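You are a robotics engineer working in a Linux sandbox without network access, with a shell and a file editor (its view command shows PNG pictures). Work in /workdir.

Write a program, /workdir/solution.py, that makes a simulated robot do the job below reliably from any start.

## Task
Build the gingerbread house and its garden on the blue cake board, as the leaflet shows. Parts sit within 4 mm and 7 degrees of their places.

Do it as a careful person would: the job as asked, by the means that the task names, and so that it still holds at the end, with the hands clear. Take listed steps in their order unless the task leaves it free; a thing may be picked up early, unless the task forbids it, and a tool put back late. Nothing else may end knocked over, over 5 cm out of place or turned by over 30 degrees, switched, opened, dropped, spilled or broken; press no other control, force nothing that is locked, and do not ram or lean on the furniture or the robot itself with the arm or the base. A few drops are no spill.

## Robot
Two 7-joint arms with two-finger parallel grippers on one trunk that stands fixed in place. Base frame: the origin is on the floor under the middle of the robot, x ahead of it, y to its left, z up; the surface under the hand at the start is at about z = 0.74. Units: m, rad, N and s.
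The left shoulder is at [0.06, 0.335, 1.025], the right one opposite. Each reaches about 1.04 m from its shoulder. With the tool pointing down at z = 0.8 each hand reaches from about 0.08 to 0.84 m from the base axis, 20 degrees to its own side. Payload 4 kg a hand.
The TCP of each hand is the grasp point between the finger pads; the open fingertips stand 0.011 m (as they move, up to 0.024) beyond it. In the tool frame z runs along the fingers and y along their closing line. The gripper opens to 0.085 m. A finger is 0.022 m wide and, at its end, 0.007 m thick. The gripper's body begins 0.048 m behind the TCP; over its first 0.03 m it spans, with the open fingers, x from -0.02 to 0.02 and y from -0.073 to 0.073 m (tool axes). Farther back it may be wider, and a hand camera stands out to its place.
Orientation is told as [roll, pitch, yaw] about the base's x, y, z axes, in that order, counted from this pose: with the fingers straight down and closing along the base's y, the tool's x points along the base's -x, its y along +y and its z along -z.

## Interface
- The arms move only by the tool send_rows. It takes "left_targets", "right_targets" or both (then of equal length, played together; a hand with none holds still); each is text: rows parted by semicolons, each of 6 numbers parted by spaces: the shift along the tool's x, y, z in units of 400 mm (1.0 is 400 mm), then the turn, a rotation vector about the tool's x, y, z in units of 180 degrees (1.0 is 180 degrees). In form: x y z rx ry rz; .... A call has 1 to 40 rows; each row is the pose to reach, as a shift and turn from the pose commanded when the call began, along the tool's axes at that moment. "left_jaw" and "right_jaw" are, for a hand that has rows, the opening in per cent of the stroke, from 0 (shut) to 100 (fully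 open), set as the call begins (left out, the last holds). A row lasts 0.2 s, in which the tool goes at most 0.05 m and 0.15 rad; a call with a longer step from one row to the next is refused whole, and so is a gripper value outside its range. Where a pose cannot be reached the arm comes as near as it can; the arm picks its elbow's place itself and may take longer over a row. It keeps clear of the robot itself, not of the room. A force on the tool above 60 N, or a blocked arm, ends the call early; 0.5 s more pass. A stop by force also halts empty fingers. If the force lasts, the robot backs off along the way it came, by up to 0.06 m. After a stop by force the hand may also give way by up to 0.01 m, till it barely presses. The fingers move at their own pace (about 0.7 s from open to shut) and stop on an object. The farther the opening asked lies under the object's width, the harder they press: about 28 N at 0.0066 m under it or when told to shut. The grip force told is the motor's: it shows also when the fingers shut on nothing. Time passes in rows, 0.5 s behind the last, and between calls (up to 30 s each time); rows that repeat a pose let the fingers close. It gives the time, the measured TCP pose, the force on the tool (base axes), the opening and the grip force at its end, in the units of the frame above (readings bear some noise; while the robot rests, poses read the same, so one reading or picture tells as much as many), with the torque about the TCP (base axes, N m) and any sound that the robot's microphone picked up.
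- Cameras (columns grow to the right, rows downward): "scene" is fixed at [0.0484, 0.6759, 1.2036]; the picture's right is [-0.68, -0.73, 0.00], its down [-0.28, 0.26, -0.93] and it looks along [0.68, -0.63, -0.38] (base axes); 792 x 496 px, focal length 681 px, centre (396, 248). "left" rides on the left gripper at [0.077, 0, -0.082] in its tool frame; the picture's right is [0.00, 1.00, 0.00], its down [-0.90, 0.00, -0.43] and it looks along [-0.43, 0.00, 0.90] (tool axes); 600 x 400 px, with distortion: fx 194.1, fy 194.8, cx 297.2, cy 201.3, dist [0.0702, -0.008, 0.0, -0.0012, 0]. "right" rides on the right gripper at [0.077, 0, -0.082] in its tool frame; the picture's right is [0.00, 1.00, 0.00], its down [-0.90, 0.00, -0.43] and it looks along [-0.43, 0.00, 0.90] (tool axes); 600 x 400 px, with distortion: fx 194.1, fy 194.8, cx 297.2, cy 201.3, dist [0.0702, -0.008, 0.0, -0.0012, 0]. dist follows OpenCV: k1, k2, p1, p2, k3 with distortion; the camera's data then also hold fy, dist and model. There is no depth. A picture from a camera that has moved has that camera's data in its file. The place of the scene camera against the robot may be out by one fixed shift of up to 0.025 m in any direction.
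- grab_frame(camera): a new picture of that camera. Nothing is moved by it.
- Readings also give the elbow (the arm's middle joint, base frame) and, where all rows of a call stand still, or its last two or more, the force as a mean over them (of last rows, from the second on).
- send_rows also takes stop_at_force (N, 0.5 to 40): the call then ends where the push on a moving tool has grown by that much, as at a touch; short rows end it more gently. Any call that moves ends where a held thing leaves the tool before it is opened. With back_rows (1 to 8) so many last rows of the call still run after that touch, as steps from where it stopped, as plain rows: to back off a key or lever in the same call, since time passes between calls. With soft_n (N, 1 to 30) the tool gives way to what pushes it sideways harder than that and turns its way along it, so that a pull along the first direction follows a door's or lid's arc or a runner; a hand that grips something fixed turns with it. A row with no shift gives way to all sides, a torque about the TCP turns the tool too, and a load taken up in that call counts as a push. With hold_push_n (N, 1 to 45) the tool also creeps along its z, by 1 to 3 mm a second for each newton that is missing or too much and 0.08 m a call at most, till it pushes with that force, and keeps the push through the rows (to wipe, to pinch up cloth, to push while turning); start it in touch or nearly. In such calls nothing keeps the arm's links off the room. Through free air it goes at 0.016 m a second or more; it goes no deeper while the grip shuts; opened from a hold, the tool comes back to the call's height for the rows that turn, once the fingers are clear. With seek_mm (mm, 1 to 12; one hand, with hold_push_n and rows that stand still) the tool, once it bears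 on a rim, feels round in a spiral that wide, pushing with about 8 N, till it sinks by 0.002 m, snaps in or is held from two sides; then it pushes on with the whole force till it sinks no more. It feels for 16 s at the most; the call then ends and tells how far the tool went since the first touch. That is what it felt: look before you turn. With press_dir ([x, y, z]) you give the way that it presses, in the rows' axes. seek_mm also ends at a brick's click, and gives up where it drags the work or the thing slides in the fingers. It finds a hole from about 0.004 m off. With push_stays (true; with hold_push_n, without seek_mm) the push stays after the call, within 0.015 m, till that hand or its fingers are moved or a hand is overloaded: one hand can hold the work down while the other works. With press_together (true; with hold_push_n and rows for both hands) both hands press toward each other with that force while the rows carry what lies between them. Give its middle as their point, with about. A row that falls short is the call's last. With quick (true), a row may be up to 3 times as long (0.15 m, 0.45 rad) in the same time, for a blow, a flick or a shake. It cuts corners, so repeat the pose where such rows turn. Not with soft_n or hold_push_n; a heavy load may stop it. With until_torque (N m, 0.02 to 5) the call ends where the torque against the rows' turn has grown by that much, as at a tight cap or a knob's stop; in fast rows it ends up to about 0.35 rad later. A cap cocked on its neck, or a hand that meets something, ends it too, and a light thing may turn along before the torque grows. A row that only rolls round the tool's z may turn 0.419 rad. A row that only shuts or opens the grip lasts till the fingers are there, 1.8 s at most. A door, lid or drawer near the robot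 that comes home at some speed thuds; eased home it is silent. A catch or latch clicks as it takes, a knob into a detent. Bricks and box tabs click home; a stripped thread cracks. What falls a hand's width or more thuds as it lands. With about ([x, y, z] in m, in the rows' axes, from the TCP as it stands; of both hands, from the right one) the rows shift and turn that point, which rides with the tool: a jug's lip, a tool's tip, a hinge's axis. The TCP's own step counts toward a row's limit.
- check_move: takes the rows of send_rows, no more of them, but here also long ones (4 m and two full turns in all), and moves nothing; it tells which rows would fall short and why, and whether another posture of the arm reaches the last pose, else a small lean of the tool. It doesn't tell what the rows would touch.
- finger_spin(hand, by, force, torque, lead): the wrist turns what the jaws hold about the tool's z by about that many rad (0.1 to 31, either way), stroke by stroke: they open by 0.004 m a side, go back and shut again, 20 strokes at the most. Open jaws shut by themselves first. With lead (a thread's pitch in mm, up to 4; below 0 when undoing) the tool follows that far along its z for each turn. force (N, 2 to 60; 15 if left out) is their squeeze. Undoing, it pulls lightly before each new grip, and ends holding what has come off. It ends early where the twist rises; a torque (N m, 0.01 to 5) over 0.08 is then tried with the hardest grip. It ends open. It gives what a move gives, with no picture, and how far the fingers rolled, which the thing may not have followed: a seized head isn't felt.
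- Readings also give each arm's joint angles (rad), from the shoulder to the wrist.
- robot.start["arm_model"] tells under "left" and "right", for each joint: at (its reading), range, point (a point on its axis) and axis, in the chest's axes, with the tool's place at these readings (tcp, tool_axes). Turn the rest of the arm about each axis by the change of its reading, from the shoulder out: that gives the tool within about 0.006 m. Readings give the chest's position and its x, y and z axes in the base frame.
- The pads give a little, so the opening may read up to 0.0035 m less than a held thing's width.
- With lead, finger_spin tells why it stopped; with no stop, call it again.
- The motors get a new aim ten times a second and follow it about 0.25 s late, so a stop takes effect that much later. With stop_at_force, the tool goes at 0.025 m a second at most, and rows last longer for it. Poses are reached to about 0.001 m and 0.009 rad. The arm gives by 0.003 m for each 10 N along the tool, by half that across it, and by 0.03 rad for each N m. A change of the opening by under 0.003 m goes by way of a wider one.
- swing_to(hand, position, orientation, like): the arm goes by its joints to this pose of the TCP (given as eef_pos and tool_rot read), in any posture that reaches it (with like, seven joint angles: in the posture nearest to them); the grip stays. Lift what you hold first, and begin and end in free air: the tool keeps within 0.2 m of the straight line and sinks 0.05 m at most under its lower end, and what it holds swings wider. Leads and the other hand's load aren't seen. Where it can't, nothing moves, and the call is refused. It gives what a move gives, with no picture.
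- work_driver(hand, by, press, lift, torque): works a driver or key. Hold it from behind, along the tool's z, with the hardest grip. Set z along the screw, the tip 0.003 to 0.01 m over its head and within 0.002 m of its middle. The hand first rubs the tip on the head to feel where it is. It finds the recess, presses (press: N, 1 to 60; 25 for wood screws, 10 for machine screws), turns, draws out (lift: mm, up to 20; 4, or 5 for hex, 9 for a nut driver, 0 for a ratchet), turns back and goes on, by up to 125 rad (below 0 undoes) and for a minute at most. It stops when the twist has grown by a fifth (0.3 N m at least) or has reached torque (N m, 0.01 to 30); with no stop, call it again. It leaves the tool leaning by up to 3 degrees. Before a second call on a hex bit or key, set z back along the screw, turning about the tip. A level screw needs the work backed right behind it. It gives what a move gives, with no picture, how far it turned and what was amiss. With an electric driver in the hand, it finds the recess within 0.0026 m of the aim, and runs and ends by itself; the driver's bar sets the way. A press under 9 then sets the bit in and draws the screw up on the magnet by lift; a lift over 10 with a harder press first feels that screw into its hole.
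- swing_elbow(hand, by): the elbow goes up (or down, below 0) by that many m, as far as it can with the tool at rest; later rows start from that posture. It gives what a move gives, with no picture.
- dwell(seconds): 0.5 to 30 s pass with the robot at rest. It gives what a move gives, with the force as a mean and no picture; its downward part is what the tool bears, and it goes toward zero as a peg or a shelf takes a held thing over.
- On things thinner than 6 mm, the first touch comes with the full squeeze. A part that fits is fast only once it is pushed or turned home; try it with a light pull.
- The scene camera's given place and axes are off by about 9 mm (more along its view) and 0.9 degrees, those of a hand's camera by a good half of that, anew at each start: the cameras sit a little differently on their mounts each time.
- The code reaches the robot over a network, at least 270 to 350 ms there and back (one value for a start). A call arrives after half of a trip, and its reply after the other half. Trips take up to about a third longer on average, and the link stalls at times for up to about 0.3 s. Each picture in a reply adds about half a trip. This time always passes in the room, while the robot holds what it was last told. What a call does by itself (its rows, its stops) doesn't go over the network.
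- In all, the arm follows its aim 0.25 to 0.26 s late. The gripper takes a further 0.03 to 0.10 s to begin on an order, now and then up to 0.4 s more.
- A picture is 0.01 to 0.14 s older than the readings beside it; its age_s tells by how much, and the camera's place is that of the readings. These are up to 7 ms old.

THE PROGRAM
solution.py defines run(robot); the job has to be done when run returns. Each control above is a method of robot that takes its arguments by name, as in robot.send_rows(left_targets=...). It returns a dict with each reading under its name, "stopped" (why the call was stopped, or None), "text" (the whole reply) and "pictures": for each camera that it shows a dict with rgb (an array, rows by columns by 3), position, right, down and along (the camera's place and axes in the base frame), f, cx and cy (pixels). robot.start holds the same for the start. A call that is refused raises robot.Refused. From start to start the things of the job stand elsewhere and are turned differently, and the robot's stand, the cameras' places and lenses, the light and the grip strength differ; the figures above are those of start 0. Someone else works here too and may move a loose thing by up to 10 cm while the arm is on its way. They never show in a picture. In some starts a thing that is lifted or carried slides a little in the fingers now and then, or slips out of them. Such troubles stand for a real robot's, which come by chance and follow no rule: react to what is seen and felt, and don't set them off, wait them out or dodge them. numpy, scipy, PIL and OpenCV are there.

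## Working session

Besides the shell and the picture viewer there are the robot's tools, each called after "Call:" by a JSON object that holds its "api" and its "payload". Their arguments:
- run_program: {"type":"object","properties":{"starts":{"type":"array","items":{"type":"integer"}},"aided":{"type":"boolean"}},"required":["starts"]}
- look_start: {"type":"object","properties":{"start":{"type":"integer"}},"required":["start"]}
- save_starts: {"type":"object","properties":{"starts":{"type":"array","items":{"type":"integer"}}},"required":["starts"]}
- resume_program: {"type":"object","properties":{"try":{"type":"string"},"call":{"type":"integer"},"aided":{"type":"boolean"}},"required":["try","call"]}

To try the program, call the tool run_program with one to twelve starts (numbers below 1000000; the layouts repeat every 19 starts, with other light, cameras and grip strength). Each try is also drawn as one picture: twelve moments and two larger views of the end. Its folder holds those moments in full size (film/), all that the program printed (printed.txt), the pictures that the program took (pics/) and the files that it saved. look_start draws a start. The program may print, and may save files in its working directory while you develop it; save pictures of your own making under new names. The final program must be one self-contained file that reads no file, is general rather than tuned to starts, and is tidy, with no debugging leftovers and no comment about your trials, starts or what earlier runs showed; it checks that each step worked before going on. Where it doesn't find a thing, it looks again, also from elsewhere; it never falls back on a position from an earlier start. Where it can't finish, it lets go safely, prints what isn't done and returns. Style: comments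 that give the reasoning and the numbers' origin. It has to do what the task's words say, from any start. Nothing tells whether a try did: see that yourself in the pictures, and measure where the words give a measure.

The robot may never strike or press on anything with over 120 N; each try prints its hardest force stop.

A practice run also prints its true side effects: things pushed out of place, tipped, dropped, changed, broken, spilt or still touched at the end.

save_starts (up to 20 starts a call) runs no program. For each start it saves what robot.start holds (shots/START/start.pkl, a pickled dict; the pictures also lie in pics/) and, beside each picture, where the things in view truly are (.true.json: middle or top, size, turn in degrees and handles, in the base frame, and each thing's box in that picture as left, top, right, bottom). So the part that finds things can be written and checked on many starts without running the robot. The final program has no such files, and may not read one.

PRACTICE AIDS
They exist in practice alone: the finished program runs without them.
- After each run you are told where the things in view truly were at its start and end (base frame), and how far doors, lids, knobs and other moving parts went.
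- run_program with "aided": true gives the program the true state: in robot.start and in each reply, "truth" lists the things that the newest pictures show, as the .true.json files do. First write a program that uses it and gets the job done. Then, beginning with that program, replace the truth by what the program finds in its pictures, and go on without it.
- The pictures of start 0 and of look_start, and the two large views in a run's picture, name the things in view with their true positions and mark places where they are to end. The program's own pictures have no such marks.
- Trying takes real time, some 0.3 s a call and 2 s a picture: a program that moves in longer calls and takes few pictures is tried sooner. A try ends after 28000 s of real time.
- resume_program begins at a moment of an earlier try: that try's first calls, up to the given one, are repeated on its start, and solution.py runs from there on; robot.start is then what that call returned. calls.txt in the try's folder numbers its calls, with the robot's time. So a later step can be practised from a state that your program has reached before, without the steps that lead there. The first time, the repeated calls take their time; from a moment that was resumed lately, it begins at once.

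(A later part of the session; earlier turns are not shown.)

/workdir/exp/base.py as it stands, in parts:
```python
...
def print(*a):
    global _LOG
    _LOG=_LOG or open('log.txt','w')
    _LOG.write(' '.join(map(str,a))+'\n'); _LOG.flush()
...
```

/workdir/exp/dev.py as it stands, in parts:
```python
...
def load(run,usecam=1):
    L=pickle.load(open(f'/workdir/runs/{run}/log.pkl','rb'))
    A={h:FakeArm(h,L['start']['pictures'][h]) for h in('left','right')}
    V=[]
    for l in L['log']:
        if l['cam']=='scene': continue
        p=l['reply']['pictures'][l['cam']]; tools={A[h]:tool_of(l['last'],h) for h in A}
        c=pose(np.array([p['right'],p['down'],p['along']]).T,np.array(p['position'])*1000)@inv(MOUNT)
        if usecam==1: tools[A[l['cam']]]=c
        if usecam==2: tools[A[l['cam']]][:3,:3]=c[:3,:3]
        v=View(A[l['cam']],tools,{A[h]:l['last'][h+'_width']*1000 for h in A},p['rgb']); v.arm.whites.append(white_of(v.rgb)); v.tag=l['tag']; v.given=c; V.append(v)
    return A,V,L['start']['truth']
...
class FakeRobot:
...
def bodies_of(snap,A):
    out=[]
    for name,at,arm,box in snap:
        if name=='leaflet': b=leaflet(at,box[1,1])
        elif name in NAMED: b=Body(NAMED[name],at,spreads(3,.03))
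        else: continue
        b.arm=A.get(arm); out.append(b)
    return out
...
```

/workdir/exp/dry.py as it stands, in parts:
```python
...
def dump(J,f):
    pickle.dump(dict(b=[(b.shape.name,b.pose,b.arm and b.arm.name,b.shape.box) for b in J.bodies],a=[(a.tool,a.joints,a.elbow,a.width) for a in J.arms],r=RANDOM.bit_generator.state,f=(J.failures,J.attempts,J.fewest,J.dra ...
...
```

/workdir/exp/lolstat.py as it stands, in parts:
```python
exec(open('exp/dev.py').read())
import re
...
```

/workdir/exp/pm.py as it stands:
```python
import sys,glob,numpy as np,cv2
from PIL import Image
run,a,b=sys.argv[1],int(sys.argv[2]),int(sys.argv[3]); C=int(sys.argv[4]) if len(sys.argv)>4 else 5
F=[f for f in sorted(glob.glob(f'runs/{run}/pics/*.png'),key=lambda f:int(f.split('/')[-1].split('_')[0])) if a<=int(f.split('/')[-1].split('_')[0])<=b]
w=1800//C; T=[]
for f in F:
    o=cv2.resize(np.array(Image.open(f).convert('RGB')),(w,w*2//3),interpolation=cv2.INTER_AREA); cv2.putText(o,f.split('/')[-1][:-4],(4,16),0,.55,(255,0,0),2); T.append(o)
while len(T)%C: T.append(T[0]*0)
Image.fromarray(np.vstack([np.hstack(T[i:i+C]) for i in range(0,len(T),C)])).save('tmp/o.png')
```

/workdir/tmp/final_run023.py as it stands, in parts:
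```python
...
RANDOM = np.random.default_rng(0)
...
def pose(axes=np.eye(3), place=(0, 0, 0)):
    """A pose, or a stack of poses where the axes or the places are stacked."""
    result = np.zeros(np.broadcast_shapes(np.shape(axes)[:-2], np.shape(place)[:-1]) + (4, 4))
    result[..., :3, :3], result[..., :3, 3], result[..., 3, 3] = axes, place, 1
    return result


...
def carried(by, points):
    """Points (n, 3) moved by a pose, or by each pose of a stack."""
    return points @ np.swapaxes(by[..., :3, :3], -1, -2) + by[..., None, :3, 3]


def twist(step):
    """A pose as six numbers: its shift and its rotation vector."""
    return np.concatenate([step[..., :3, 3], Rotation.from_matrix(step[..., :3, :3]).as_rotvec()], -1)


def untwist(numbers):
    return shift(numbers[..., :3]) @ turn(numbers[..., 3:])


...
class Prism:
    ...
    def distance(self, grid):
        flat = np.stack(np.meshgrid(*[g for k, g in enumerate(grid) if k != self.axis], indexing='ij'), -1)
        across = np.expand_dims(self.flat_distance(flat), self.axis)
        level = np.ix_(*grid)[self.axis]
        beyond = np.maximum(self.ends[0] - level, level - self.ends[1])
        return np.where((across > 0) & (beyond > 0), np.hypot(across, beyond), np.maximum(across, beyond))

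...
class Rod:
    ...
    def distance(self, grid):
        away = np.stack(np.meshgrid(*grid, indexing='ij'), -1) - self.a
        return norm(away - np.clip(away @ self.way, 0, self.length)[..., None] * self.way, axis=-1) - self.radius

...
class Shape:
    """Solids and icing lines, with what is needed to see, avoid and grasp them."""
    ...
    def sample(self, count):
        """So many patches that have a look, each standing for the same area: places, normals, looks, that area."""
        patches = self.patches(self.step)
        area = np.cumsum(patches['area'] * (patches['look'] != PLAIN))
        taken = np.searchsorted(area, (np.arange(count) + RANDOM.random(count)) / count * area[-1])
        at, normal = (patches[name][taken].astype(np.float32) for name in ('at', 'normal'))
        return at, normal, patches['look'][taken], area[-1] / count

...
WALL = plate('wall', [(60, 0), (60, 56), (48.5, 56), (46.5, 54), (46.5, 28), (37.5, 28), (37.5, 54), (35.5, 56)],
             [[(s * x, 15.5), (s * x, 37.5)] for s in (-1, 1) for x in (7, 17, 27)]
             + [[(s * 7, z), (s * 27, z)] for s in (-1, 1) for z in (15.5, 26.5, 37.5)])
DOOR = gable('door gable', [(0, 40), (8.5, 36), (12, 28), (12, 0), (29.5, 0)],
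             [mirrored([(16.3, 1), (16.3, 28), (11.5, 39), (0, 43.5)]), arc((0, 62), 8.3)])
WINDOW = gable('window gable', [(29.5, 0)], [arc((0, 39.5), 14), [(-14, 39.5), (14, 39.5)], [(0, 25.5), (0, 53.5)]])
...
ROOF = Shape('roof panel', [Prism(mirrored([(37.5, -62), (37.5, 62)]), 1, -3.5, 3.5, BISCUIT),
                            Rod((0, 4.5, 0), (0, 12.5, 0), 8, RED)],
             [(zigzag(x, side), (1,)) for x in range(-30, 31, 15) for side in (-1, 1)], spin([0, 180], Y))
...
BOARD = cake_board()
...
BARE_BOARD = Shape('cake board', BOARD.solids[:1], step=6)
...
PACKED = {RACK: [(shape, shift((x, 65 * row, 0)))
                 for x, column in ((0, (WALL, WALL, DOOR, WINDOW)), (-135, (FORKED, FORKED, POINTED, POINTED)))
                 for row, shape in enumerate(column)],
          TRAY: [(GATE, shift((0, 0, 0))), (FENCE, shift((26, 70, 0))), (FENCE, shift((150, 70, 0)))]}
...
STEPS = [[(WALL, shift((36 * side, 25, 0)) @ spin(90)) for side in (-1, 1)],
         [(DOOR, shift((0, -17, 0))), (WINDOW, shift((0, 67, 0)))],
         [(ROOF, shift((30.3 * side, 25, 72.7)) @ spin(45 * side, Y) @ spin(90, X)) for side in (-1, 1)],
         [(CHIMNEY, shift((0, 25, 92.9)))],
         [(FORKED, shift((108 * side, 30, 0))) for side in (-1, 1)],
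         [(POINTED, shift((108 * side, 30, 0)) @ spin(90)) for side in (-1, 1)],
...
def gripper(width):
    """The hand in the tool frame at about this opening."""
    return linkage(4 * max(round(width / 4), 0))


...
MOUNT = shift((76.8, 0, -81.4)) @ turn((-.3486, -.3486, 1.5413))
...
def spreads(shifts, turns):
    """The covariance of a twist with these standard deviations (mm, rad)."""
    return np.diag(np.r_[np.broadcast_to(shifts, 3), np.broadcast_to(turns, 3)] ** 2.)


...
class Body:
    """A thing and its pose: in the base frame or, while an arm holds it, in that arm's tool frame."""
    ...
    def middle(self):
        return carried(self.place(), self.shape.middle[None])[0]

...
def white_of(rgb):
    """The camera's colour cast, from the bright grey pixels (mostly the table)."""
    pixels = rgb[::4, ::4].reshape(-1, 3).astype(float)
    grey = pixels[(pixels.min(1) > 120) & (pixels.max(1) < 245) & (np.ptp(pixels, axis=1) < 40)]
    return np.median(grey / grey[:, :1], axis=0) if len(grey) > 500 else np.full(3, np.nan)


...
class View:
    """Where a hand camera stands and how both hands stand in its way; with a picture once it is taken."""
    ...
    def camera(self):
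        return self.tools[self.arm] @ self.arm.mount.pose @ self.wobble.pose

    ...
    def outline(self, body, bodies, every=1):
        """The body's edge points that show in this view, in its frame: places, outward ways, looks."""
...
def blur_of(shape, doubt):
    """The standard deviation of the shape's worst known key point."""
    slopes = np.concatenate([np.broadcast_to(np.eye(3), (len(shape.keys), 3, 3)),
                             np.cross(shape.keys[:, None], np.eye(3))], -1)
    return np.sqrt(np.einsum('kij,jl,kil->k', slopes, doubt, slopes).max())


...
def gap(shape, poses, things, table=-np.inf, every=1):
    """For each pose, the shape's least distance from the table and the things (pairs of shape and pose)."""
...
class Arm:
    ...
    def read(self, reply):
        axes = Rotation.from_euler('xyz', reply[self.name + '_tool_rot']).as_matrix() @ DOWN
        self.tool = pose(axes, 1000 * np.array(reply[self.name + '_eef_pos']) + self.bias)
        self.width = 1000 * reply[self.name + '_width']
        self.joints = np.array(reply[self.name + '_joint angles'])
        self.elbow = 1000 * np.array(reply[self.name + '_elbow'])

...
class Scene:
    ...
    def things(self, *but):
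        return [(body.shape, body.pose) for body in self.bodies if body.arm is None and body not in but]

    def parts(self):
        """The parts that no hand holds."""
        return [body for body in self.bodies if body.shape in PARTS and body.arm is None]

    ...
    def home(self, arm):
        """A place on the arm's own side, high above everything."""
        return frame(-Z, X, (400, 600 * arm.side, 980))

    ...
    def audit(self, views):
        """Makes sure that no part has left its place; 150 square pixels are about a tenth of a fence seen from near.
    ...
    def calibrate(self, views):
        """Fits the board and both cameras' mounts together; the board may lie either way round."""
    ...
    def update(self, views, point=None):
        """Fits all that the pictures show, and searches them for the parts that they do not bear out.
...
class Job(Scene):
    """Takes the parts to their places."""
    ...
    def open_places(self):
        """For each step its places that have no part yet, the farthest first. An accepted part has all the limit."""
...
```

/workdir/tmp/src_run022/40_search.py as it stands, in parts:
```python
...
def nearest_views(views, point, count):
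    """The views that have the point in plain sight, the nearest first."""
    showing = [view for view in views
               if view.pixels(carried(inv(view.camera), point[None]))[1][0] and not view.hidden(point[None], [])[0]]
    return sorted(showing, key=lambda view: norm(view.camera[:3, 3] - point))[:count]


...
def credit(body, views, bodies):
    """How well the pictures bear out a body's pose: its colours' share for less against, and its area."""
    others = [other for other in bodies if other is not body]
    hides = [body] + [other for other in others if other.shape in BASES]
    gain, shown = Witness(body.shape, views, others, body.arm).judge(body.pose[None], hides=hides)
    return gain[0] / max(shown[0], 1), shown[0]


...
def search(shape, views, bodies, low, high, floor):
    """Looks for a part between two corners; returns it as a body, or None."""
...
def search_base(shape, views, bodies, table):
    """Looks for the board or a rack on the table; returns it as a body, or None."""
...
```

View /workdir/tmp/o.png

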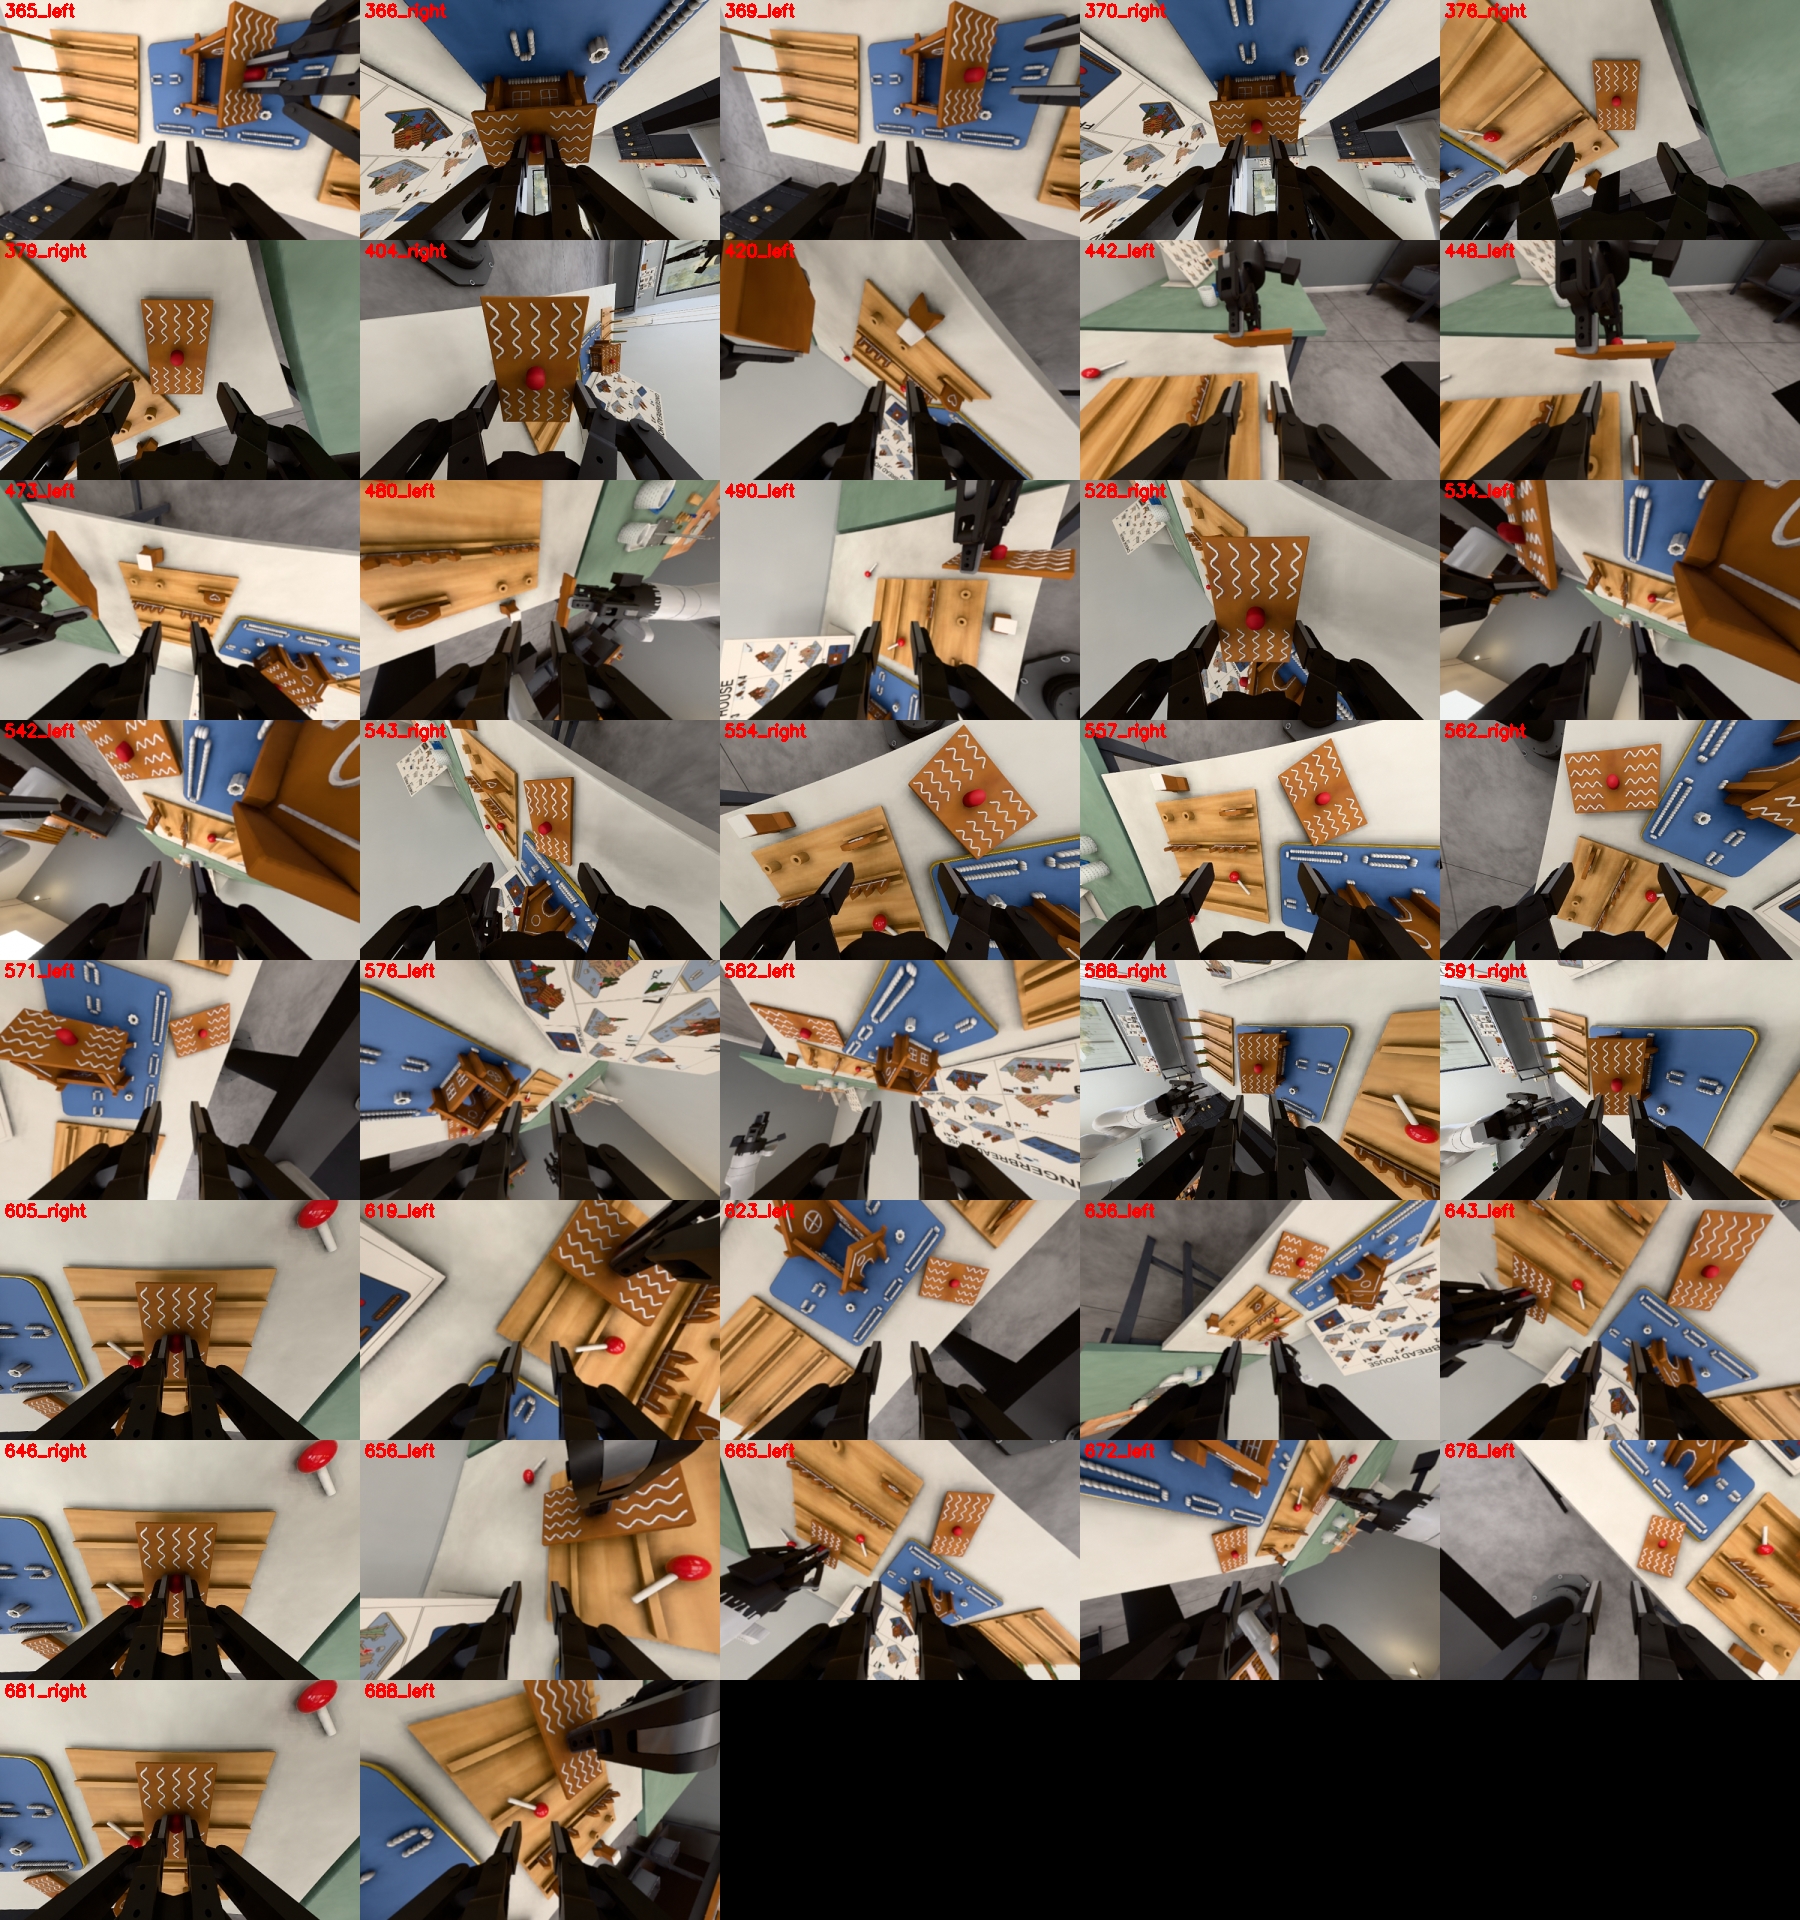

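```bash
cd /workdir; export OMP_NUM_THREADS=1 OPENBLAS_NUM_THREADS=1; cat > exp/pl.py <<'E'
exec(open('exp/dev.py').read())
import json
from PIL import Image
def pload(run,widths={},others={}):
    F={int(f.split('/')[-1].split('_')[0])+(.5 if f.endswith('000_right.png') else 0):f for f in glob.glob(f'runs/{run}/pics/*.png') if 'scene' not in f}
    def shot(f): d=json.load(open(f[:-3]+'json')); d['rgb']=np.array(Image.open(f).convert('RGB')); return d
    j=Job(FakeRobot({'left':shot(F.pop(0)),'right':shot(F.pop(.5))})); V={}; T={}
    for n in sorted(F):
        s=shot(F[n]); T[n]=(j.arms['right' in F[n]],pose(np.c_[s['right'],s['down'],s['along']],1000*np.array(s['position']))@inv(MOUNT),s['rgb'])
    for n,(a,t,rgb) in T.items():
        o=T[others[n]][1] if n in others else j.home(a.other)
        a.whites.append(white_of(rgb)); V[n]=View(a,{a:t,a.other:o},{a:widths.get(n,85 if n<155 else 26),a.other:widths.get(others.get(n),26)},rgb); V[n].n=n
    return j,V
def tw(m): return (twist(m)*np.repeat((1,57.3),3)).round(1)
def ps(m): return '%s y%s z%s'%(m[:3,3].round(1),m[:3,1],m[:3,2])
E
cat > exp/t103.py <<'E'
exec(open('exp/pl.py').read())
W={376:85,379:85,404:75,528:75,543:85,554:85,557:85,562:85,588:36,591:36,605:16,646:16,681:16,704:16,729:16}
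O={420:404,442:404,448:404,473:404,480:404,490:404,534:528,528:534,542:543,543:542,619:605,623:605,636:605,643:605,656:646,665:646,672:646,678:646,688:681,693:681,698:681,701:681}
j,V=pload('024_start103',W,O)
if not os.path.exists('tmp/c103.pkl'):
    sv=[V[n] for n in V if n<80]; close=[V[n] for n in V if 72<n<155]; sv=[v for v in sv if v not in close]
    j.board=search_base(BARE_BOARD,sv,[],740); j.board.shape=BOARD
    print(j.calibrate(close+nearest_views(sv,j.board.pose[:3,3],4)),ps(j.board.pose),[tw(inv(MOUNT)@a.mount.pose) for a in j.arms])
    j.table=j.board.pose[2,3]-12.5; j.bodies=[j.board]
    for rack,packed in PACKED.items():
        f=search_base(rack,sv+close,j.bodies,j.table); j.bodies+=[f]+[Body(s,f.pose@at) for s,at in packed]
    j.update(sv+close)
    pickle.dump(([(b.shape.name,b.pose,None,b.shape.box) for b in j.bodies],[a.mount.pose for a in j.arms]),open('tmp/c103.pkl','wb'))
snap,M=pickle.load(open('tmp/c103.pkl','rb'))
for a,m in zip(j.arms,M): a.mount.pose=m
def reset(roof=True):
    j.bodies=[b for b in bodies_of(snap,{}) if b.shape not in (WALL,DOOR,WINDOW,ROOF)]; j.board=j.bodies[0]; j.table=j.board.pose[2,3]-12.5
    for s,p in STEPS[0]+STEPS[1]+STEPS[2][1:]*roof:
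        b=Body(s,j.board.pose@p,spreads(.5,.01)); b.seat=p; j.bodies.append(b)
E
cat > tmp/a.py <<'E'
exec(open('exp/t103.py').read())
for s in snap: print(s[0],ps(s[1]))
reset()
for b in j.parts():
    if b.seat is not None:
        print(b.shape.name,b.middle().round(),[(ns,np.round(credit(b,[V[n] for n in ns],j.bodies),2).tolist()) for ns in ([473,480,490],[528,534],[542,543],[554,557,562],[571,576,582])])
for ns in ([554,557,562],[571,576,582],[623,636,643],[665,672,678]):
    reset(ns[0]<600); r=search(ROOF,[V[n] for n in ns],j.bodies,(400,-160,744),(600,40,800),j.table); print(ns,ps(r.pose),r.middle().round(1),[(n,np.round(credit(r,[V[n]],j.bodies+[r]),2).tolist()) for n in (542,543,605,619,646,656,681,688)])
E
time python tmp/a.py; sed -n '1,60p' src/40_search.py
```

```text
True [672.   27.3 753. ] y[1.   0.03 0.  ] z[-0.  0.  1.] [array([ 2.8, -1.5, 13.7,  0.1, -0.1, -0.3]), array([ 2. ,  1.5, -1.6,  0.1,  0.2, -0.2])]
cake board [672.   27.3 753. ] y[1.   0.03 0.  ] z[-0.  0.  1.]
rack [561.5 295.  747.5] y[ 1.   -0.09  0.  ] z[-0.  0.  1.]
wall [561.9 295.5 747.2] y[ 1.   -0.09  0.  ] z[-0.    0.01  1.  ]
wall [625.4 289.5 747.1] y[ 1.   -0.1  -0.01] z[ 0.01 -0.    1.  ]
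door gable [690.1 282.9 749.4] y[ 1.  -0.1 -0. ] z[0. 0. 1.]
window gable [755.6 277.5 748.8] y[ 1.   -0.09  0.  ] z[-0. -0.  1.]
forked tree half [574.7 429.9 747.5] y[ 1.   -0.09  0.  ] z[-0.    0.01  1.  ]
forked tree half [639.7 423.8 748. ] y[ 1.   -0.09  0.01] z[-0.01  0.    1.  ]
pointed tree half [702.8 417.8 749.1] y[ 1.   -0.1  -0.01] z[0.01 0.   1.  ]
pointed tree half [768.1 411.3 748.3] y[ 0.99 -0.1  -0.01] z[0.01 0.   1.  ]
tray [ 518.6 -203.9  749. ] y[1.   0.06 0.  ] z[-0.  0.  1.]
gate [ 518.5 -203.4  748. ] y[1.   0.06 0.01] z[-0.01  0.01  1.  ]
fence [ 590.5 -225.1  747.8] y[1.   0.06 0.02] z[-0.02 -0.01  1.  ]
fence [ 597.9 -349.   747.5] y[1.   0.06 0.02] z[-0.02  0.    1.  ]
roof panel [ 594.2 -473.4  747.5] y[ 0.   -0.07  1.  ] z[ 0.85 -0.53 -0.04]
lollipop [ 698.4 -189.5  763.8] y[ 0.   -0.1   0.99] z[-0.74 -0.66 -0.06]
roof panel [ 691.5 -321.   761.3] y[-0.  0.  1.] z[0.95 0.33 0.  ]
lollipop [ 822.6 -451.5  746.2] y[-0.01  0.15 -0.99] z[0.56 0.82 0.11]
chimney [ 450.4 -308.3  740.7] y[1.   0.04 0.02] z[-0.02 -0.01  1.  ]
wall [696.  64. 781.] [([473, 480, 490], [-0.3, 15.52]), ([528, 534], [0.0, 0.0]), ([542, 543], [1.0, 19.33]), ([554, 557, 562], [1.0, 34.12]), ([571, 576, 582], [0.76, 1844.93])]
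wall [698.  -8. 781.] [([473, 480, 490], [1.06, 171.18]), ([528, 534], [0.71, 1465.89]), ([542, 543], [0.74, 1444.21]), ([554, 557, 562], [0.85, 175.82]), ([571, 576, 582], [0.73, 447.2])]
door gable [655.  27. 802.] [([473, 480, 490], [0.58, 86.29]), ([528, 534], [0.68, 1115.32]), ([542, 543], [0.78, 1118.89]), ([554, 557, 562], [0.84, 716.28]), ([571, 576, 582], [0.9, 1161.63])]
window gable [739.  30. 802.] [([473, 480, 490], [0.0, 0.0]), ([528, 534], [1.0, 71.91]), ([542, 543], [1.0, 25.46]), ([554, 557, 562], [1.0, 2.89]), ([571, 576, 582], [0.88, 1148.12])]
roof panel [698.  -8. 832.] [([473, 480, 490], [0.85, 31.05]), ([528, 534], [0.62, 7197.81]), ([542, 543], [0.72, 7220.51]), ([554, 557, 562], [0.99, 129.62]), ([571, 576, 582], [0.73, 3655.39])]
[554, 557, 562] [505.2 -65.1 749.6] y[-0.09  0.15  0.98] z[-0.88 -0.48 -0.  ] [504.4 -63.8 757.9] [(542, [0.8, 4778.2]), (543, [0.79, 8664.1]), (605, [0.74, 212.48]), (619, [0.0, 0.0]), (646, [0.8, 214.05]), (656, [0.0, 0.0]), (681, [0.77, 223.5]), (688, [0.0, 0.0])]
[571, 576, 582] [505.7 -65.  749.4] y[-0.08  0.13  0.99] z[-0.88 -0.48 -0.  ] [505.1 -63.9 757.8] [(542, [0.82, 4772.15]), (543, [0.82, 8527.75]), (605, [0.67, 213.35]), (619, [0.0, 0.0]), (646, [0.71, 218.83]), (656, [0.0, 0.0]), (681, [0.72, 235.46]), (688, [0.0, 0.0])]
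[623, 636, 643] [505.5 -64.4 749.2] y[-0.08  0.15  0.99] z[-0.88 -0.48  0.  ] [504.8 -63.2 757.5] [(542, [0.8, 4783.77]), (543, [0.81, 8611.03]), (605, [0.68, 209.41]), (619, [0.0, 0.0]), (646, [0.68, 219.75]), (656, [0.0, 0.0]), (681, [0.68, 228.49]), (688, [0.0, 0.0])]
[665, 672, 678] [505.3 -64.9 749.6] y[-0.08  0.14  0.99] z[-0.88 -0.48 -0.  ] [504.7 -63.7 758. ] [(542, [0.81, 4789.85]), (543, [0.8, 8609.88]), (605, [0.75, 218.89]), (619, [0.0, 0.0]), (646, [0.71, 221.99]), (656, [0.0, 0.0]), (681, [0.74, 226.96]), (688, [0.0, 0.0])]

# -------------------------------------------------------------------------------------- search

def find_leaflet(views, table):
    """The leaflet as a body, from features of its print that two pictures share; None if too few do."""
    points = [np.zeros((0, 3))]
    for one, other in itertools.combinations(views, 2):
        pairs = cv2.BFMatcher().knnMatch(one.features[1], other.features[1], 2)
        pairs = np.array([(a.queryIdx, a.trainIdx) for a, b in pairs if a.distance < .8 * b.distance])
        if len(pairs):
            eyes = one.camera[:3, 3], other.camera[:3, 3]
            rays = one.rays(one.features[0][pairs[:, 0]]), other.rays(other.features[0][pairs[:, 1]])
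            across = np.cross(*rays)
            depths = [dot(np.cross(eyes[1] - eyes[0], ray), across) / (dot(across, across) + 1e-9)
                      for ray in rays[::-1]]
            a, b = (eye + depth[:, None] * ray for eye, depth, ray in zip(eyes, depths, rays))
            points.append((a + b)[(norm(a - b, axis=1) < 12) & (norm(across, axis=1) > .2) & (depths[0] > 100)] / 2)
    points = np.vstack(points) - table * Z
    points = points[(points[:, 2] > 25) & (points[:, 2] < 260) & (norm(points, axis=1) < 1300)]
    if len(points) < 40:
        return None
    # Slid down a slope of 60 degrees, the card's points fall on the line of its foot.
    turns = spin(np.arange(-45, 45, .5))
    local = carried(inv(turns), points)
    feet = local[..., 0] - local[..., 2] / np.tan(np.radians(60))
    levels = np.arange(500, 1200, 2)
    votes = [np.convolve(np.histogram(foot, levels)[0], np.hanning(11), 'same') for foot in feet]
    way, level = np.unravel_index(np.argmax(votes), np.shape(votes))
    on = np.abs(feet[way] - levels[level]) < 10
    ends = np.sort(local[way, on, 1])[[1, -2]] if on.sum() > 30 else (0, 0)
    # The print is 385 mm wide, with a margin of 20. What is not seen of it may lie on either side.
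    return leaflet(turns[way] @ shift((np.median(feet[way, on]), np.mean(ends), table)),
                   max(410 - np.ptp(ends) / 2, 215)) if 280 < np.ptp(ends) < 430 else None


def leaflet(foot, half):
    """A card of size A3 that leans back at 60 degrees from the middle of its foot."""
    return Body(Shape('leaflet', [Prism([(0, 0), (230, 0), (152, 263)], 1, -half, half)], cell=3), foot)


# How far a pixel of each look (columns) speaks for a surface (rows). At a half it says nothing
# either way: icing lies on biscuit, and parts stand on the board and the racks.
LIKE = np.array([[1, .5, .5, 0, 0, 0, .6], [.7, 1, 0, 0, 0, 0, 0], [0, 0, 1, 0, 0, 0, .5], [.5, .5, .5, 1, 0, 0, .3],
                 [.7, .5, .5, 0, 1, 0, .3], [0, 0, 0, 0, 0, .55, .45], [.4, 0, 0, 0, 0, 0, .6], [0] * 7], np.float32)
TELLING = 2 * LIKE.max(1) - 1       # the most that a surface can say; white says little on a white table


class Witness:
    """Judges poses of a shape by the colours that the pictures have where it would be."""

    def __init__(self, shape, views, bodies, holder=None):
        self.shape = shape
        self.sights = [(view, inv(view.camera) @ view.tools.get(holder, np.eye(4)), view.unexplained(bodies))
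                       for view in views]

    def judge(self, poses, count=600, hides=None):
        """For each pose the area (square pixels) that speaks for it less that against it, and the most that could."""
        at, normal, look, each = self.shape.sample(count)
        gain, shown = np.zeros((2, len(poses)))
        for view, eye, free in self.sights:
real	0m40.027s
user	0m39.544s
sys	0m0.749s
```

```bash
cd /workdir; export OMP_NUM_THREADS=1 OPENBLAS_NUM_THREADS=1; cat > tmp/a.py <<'E'
exec(open('exp/t103.py').read())
_m,_s=measure,search
def measure(b,v,*a,**k):
    p=b.pose; r=_m(b,v,*a,**k); print('  measure',b.shape.name,b.middle().round(),r,tw(inv(p)@b.pose),'blur %.1f'%blur_of(b.shape,b.doubt),np.round(credit(b,v,j.bodies),2),'edges',sum(len(x.outline(b,j.bodies)[0]) for x in v)) if b.shape in (WALL,ROOF,DOOR,WINDOW) else 0; return r
def search(s,*a):
    r=_s(s,*a); print('  search',s.name,r and (ps(r.pose),r.middle().round())); return r
reset(); print('camera to door gable',[ (n,[b.shape.distance(carried(inv(b.pose),V[n].camera[None,:3,3]))[0].round() for b in j.parts() if b.shape is DOOR], (V[n].camera[:3,3]).round(), V[n].tools[V[n].arm][:3,3].round(),gap(gripper(26),V[n].tools[V[n].arm][None],j.things())) for n in (534,542)])
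r0=_s(ROOF,[V[n] for n in (554,557,562)],j.bodies,(400,-160,744),(600,40,800),j.table)
for ns in ([528,534],[542,543]):
    try: j.audit([V[n] for n in ns]); print(ns,'ok')
    except Trouble as e: print(ns,e,e.point)
for trial in range(3):
    reset(); print('trial',trial)
    j.bodies.append(Body(ROOF,r0.pose@untwist(np.array([6,10,8,.2,0,.1])*trial),spreads(1,.03)))
    print(j.update([V[n] for n in (554,557,562)],np.array([698,-8,781.])),[s.name for s,_ in sum(j.open_places(),[])][:3])
E
time python tmp/a.py; sed -n '60,141p;255,276p' src/40_search.py
```

```text
camera to door gable [(534, [np.float64(15.0)], array([622.,  51., 859.]), array([622., -47., 873.]), array([15.])), (542, [np.float64(15.0)], array([622.,  52., 859.]), array([622., -47., 873.]), array([15.]))]
[528, 534] ok
[542, 543] ok
trial 0
  measure roof panel [506. -66. 741.] True [ 0.   0.1  0.  -0.   0.  -0.1] blur 0.6 [    0.85 28398.02] edges 402
True ['roof panel', 'chimney', 'forked tree half']
trial 1
  measure roof panel [506. -66. 741.] True [ -6.7 -10.6  -5.8 -11.2  -0.1  -5.1] blur 0.6 [    0.86 28283.36] edges 401
  search chimney None
  search chimney ('[ 463.9 -334.5  740.9] y[-1.   -0.04 -0.01] z[-0.   -0.04  1.  ]', array([ 464., -336.,  764.]))
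True ['roof panel', 'chimney', 'forked tree half']
trial 2
  measure roof panel [506. -69. 735.] True [-14.4 -15.9  -9.4 -17.1  -0.2  -0. ] blur 0.9 [    0.85 25148.62] edges 410
True ['roof panel', 'chimney', 'forked tree half']
        for view, eye, free in self.sights:
            into = (eye @ poses).astype(np.float32)
            seen = carried(into, at)
            facing = -np.einsum('nij,ni->nj', into[:, :3, :3], into[:, :3, 3]) @ normal.T - dot(at, normal)
            which, patch = np.nonzero(facing > 0)
            seen = seen[which, patch]
            pixels, inside = view.pixels(seen)
            u, v = ((pixels.T + .5) * inside).astype(int)
            area = (inside & free[v, u]) * facing[which, patch] * each * view.arm.lens['f'] ** 2
            area /= dot(seen, seen) ** 1.5
            if hides:
                area *= ~view.hidden(carried(view.camera, seen), hides, hands=False)
            gain += np.bincount(which, area * (view.likes[v, u, look[patch]] / 127.5 - 1), len(poses))
            shown += np.bincount(which, area * TELLING[look[patch]], len(poses))
        return gain, shown

    def spots(self, look, points):
        """Which points have this look in the pictures that show them, of which there must be two."""
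        votes, seen = np.zeros((2, len(points)))
        for view, eye, free in self.sights:
            pixels, inside = view.pixels(carried(eye.astype(np.float32), points.astype(np.float32)))
            u, v = (pixels[inside].T + .5).astype(int)
            votes[inside] += free[v, u] * cv2.dilate(view.looks[look], np.ones((3, 3)))[v, u] / 255
            seen[inside] += free[v, u]
        return (votes > 1.5) & (votes > .65 * seen)

    def climb(self, poses, floor=-np.inf, keep=50):
        """Improves the best of the poses by ever smaller random steps; returns the best few."""
        flat = self.shape in BASES

        def score(tried, count):
            gain = self.judge(tried, count)[0]
            sunk = floor - 3 - carried(tried, self.shape.sample(100)[0])[..., 2].min(1)
            return gain - np.abs(gain) * ramp(sunk, 0, 10)

        middle = shift(self.shape.middle)
        poses = poses[np.argsort(-score(poses, 100))[:keep]]
        for size in np.geomspace(.3, .02, 8 if flat else 14):
            steps = RANDOM.normal(size=(len(poses), 400 // keep, 6)) * size * np.repeat((.6 * self.shape.radius, 1), 3)
            steps *= (RANDOM.random(steps.shape) < .6) * ((1, 1, 0, 0, 0, 1) if flat else 1)
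            steps[:, 0] = 0
            tried = poses[:, None] @ middle @ untwist(steps.reshape(-1, 6)).reshape(len(poses), -1, 4, 4) @ inv(middle)
            scores = score(tried.reshape(-1, 4, 4), 100 if size > .1 else 300).reshape(len(poses), -1)
            poses = tried[np.arange(len(poses)), scores.argmax(1)][np.argsort(-scores.max(1))]
            keep = max(6, round(keep * .8))
            poses = poses[:keep]
        return poses


def nearest_views(views, point, count):
    """The views that have the point in plain sight, the nearest first."""
    showing = [view for view in views
               if view.pixels(carried(inv(view.camera), point[None]))[1][0] and not view.hidden(point[None], [])[0]]
    return sorted(showing, key=lambda view: norm(view.camera[:3, 3] - point))[:count]


def guesses(shape, look, spots, count=2000):
    """Random poses that put a patch of this look on one of the spots: upright, lying, or any way."""
    rests = np.array([np.eye(4), spin(90, X), spin(-90, X), spin(90, Y)])[RANDOM.integers(4, size=count)]
    leans = turn(RANDOM.normal(size=(count, 3)) * RANDOM.choice((.02, .2, 1), (count, 1)))
    turns = spin(RANDOM.uniform(0, 360, count)) @ (np.eye(4) if shape in BASES else leans @ rests)
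    at, normal, looks, _ = shape.sample(600)
    anchors = RANDOM.choice(at[(looks == look) & ((normal[:, 2] > .9) | (shape not in BASES))], count)
    return shift(RANDOM.choice(spots, count)) @ turns @ shift(-anchors)


def sightings(shape, views, bodies, low, high, floor):
    """Yields, for the largest unexplained blobs of the shape's colour between two corners, the
    poses that explain the blob best and the views that show it."""
    look = RED if shape is ROOF else shape.solids[0].face
    grid = np.stack(np.meshgrid(*map(np.arange, low, high, (6, 6, 6))), -1)
    spots = Witness(shape, views, bodies).spots(look, grid.reshape(-1, 3)).reshape(grid.shape[:3])
    blobs = ndimage.label(ndimage.maximum_filter(spots, 5 if shape in BASES else 3))[0] * spots
    sizes = np.bincount(blobs[spots])
    for blob in np.argsort(-sizes)[:4]:
        if sizes[blob] > sizes.max() / (4 if shape in BASES else 20):
            points = grid[blobs == blob]
            near = nearest_views(views, np.median(points, axis=0), 5)
            if len(near) > 1:
                yield Witness(shape, near, bodies).climb(guesses(shape, look, points), floor), near


            shown, share = fit(near, [body], bodies, (5, 4, 3, 2))[0]
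            colours, area = credit(body, near, bodies)
            if shown > 12 and share > .4 and colours > .25 and share * colours * area ** .2 > best:
                best, found = share * colours * area ** .2, body
    return found


def search_base(shape, views, bodies, table):
    """Looks for the board or a rack on the table; returns it as a body, or None."""
    top = table - shape.box[0, 2]
    best, found = 0, None
    for poses, near in sightings(shape, views, bodies, (250, -750, top), (1050, 750, top + 1), -np.inf):
        # The slabs are nearly square, so each quarter turn is tried; beads or packed parts tell the right one.
        centre = shift(shape.solids[0].box.mean(0))
        for quarter in spin([0, 90, 180, 270]):
            body = Body(shape, poses[0] @ centre @ quarter @ inv(centre), spreads((15, 15, 1), (.002, .002, .08)))
            _, share = fit(near, [body], bodies, (12, 8, 6, 4, 3, 2))[0]
            packed = [credit(Body(part, body.pose @ at), near, bodies)[0] for part, at in PACKED.get(shape, ())]
            worth = share * max(credit(body, near, bodies)[0], 0) * (1 + np.mean(packed or [0]))
            if worth > max(best, .1):
                best, found = worth, body
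    return found
real	0m11.032s
user	0m10.855s
sys	0m0.272s
```

```bash
cd /workdir; export OMP_NUM_THREADS=1 OPENBLAS_NUM_THREADS=1; sed -i '/^reset(); print/,$d' tmp/a.py; cp tmp/a.py tmp/pre.py; cat >> tmp/a.py <<'E'
reset(); r0=_s(ROOF,[V[n] for n in (554,557,562)],j.bodies,(400,-160,744),(600,40,800),j.table)
def jit():
    reset()
    for b in j.parts():
        if b.seat is not None: b.pose=b.pose@untwist(RANDOM.normal(size=6)*np.repeat((.5,.006),3))
    Shape.sample.cache_clear()
for trial in range(4):
    jit(); j.bodies.append(Body(ROOF,r0.pose,spreads(1,.03)))
    try: j.audit([V[n] for n in (542,543)]); print('audit ok')
    except Trouble as e: print(e,e.point)
for trial in range(5):
    jit(); print('trial',trial); vs=[V[n] for n in (554,557,562)]
    j.bodies.append(Body(ROOF,r0.pose@untwist(np.array([6,10,8,.2,0,.1])*trial),spreads(1,.03)))
    w=[b for b in j.bodies if b.shape is WALL][1]
    if trial>2: j.bodies.remove(w)
    print(j.update(vs,np.array([698,-8,781.])),[s.name for s,_ in sum(j.open_places(),[])][:3])
    if trial==0: print(len(nearest_views(vs,w.middle(),4)))
E
time python tmp/a.py
```

```text
  measure roof panel [700.  -8. 831.] True [ 0.3 -1.5 -2.   0.1  1.   0.7] blur 1.0 [   0.97 4842.8 ] edges 76
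audit ok
audit ok
audit ok
audit ok
trial 0
  measure roof panel [506. -66. 741.] True [ 0.   0.1  0.  -0.   0.  -0.1] blur 0.6 [    0.87 28462.78] edges 402
  search chimney None
  search chimney ('[ 463.9 -334.6  740.9] y[1.   0.04 0.01] z[-0.   -0.04  1.  ]', array([ 464., -336.,  764.]))
True ['roof panel', 'chimney', 'forked tree half']
1
trial 1
  measure roof panel [506. -66. 740.] True [ -6.8 -10.4  -5.8 -11.4  -0.   -5.6] blur 0.6 [    0.85 28081.41] edges 401
  search chimney None
  search chimney ('[ 464.  -333.4  741.7] y[1.   0.03 0.  ] z[-0.   -0.04  1.  ]', array([ 464., -334.,  765.]))
True ['roof panel', 'chimney', 'forked tree half']
trial 2
  measure roof panel [502. -70. 727.] True [-12.3  -8.1 -10.8  -5.5  -1.5  -7.8] blur 1.2 [    0.85 23874.13] edges 407
  search chimney None
  search chimney ('[ 464.  -334.3  741.1] y[-1.   -0.04 -0.01] z[-0.   -0.04  1.  ]', array([ 464., -335.,  764.]))
True ['roof panel', 'chimney', 'forked tree half']
trial 3
  measure roof panel [476. -70. 711.] False [ 0.  0.  0.  0. -0. -0.] blur 4.7 [    0.54 16026.27] edges 379
  search wall None
  search roof panel ('[505.2 -65.1 749.6] y[-0.09  0.15  0.98] z[-0.88 -0.48 -0.  ]', array([504., -64., 758.]))
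  search wall ('[675.6 -10.8 831.3] y[ 0.33 -0.93 -0.17] z[-0.93 -0.28 -0.26]', array([650., -19., 824.]))
True ['wall', 'roof panel', 'chimney']
trial 4
  measure roof panel [466. -71. 701.] False [ 0.  0.  0. -0.  0. -0.] blur 4.7 [    0.51 11840.37] edges 368
  search wall None
  search roof panel ('[505.2 -65.1 749.5] y[-0.09  0.15  0.98] z[-0.88 -0.48 -0.  ]', array([504., -64., 758.]))
  search wall ('[632.7 -11.9 813.3] y[0.16 0.99 0.03] z[ 0.98 -0.16  0.07]', array([660., -16., 815.]))
True ['wall', 'roof panel', 'chimney']
real	0m26.741s
user	0m26.558s
sys	0m0.424s
```

```bash
cd /workdir; python exp/pm.py 024_start103 766 900 4
```

```text
(no output)
```

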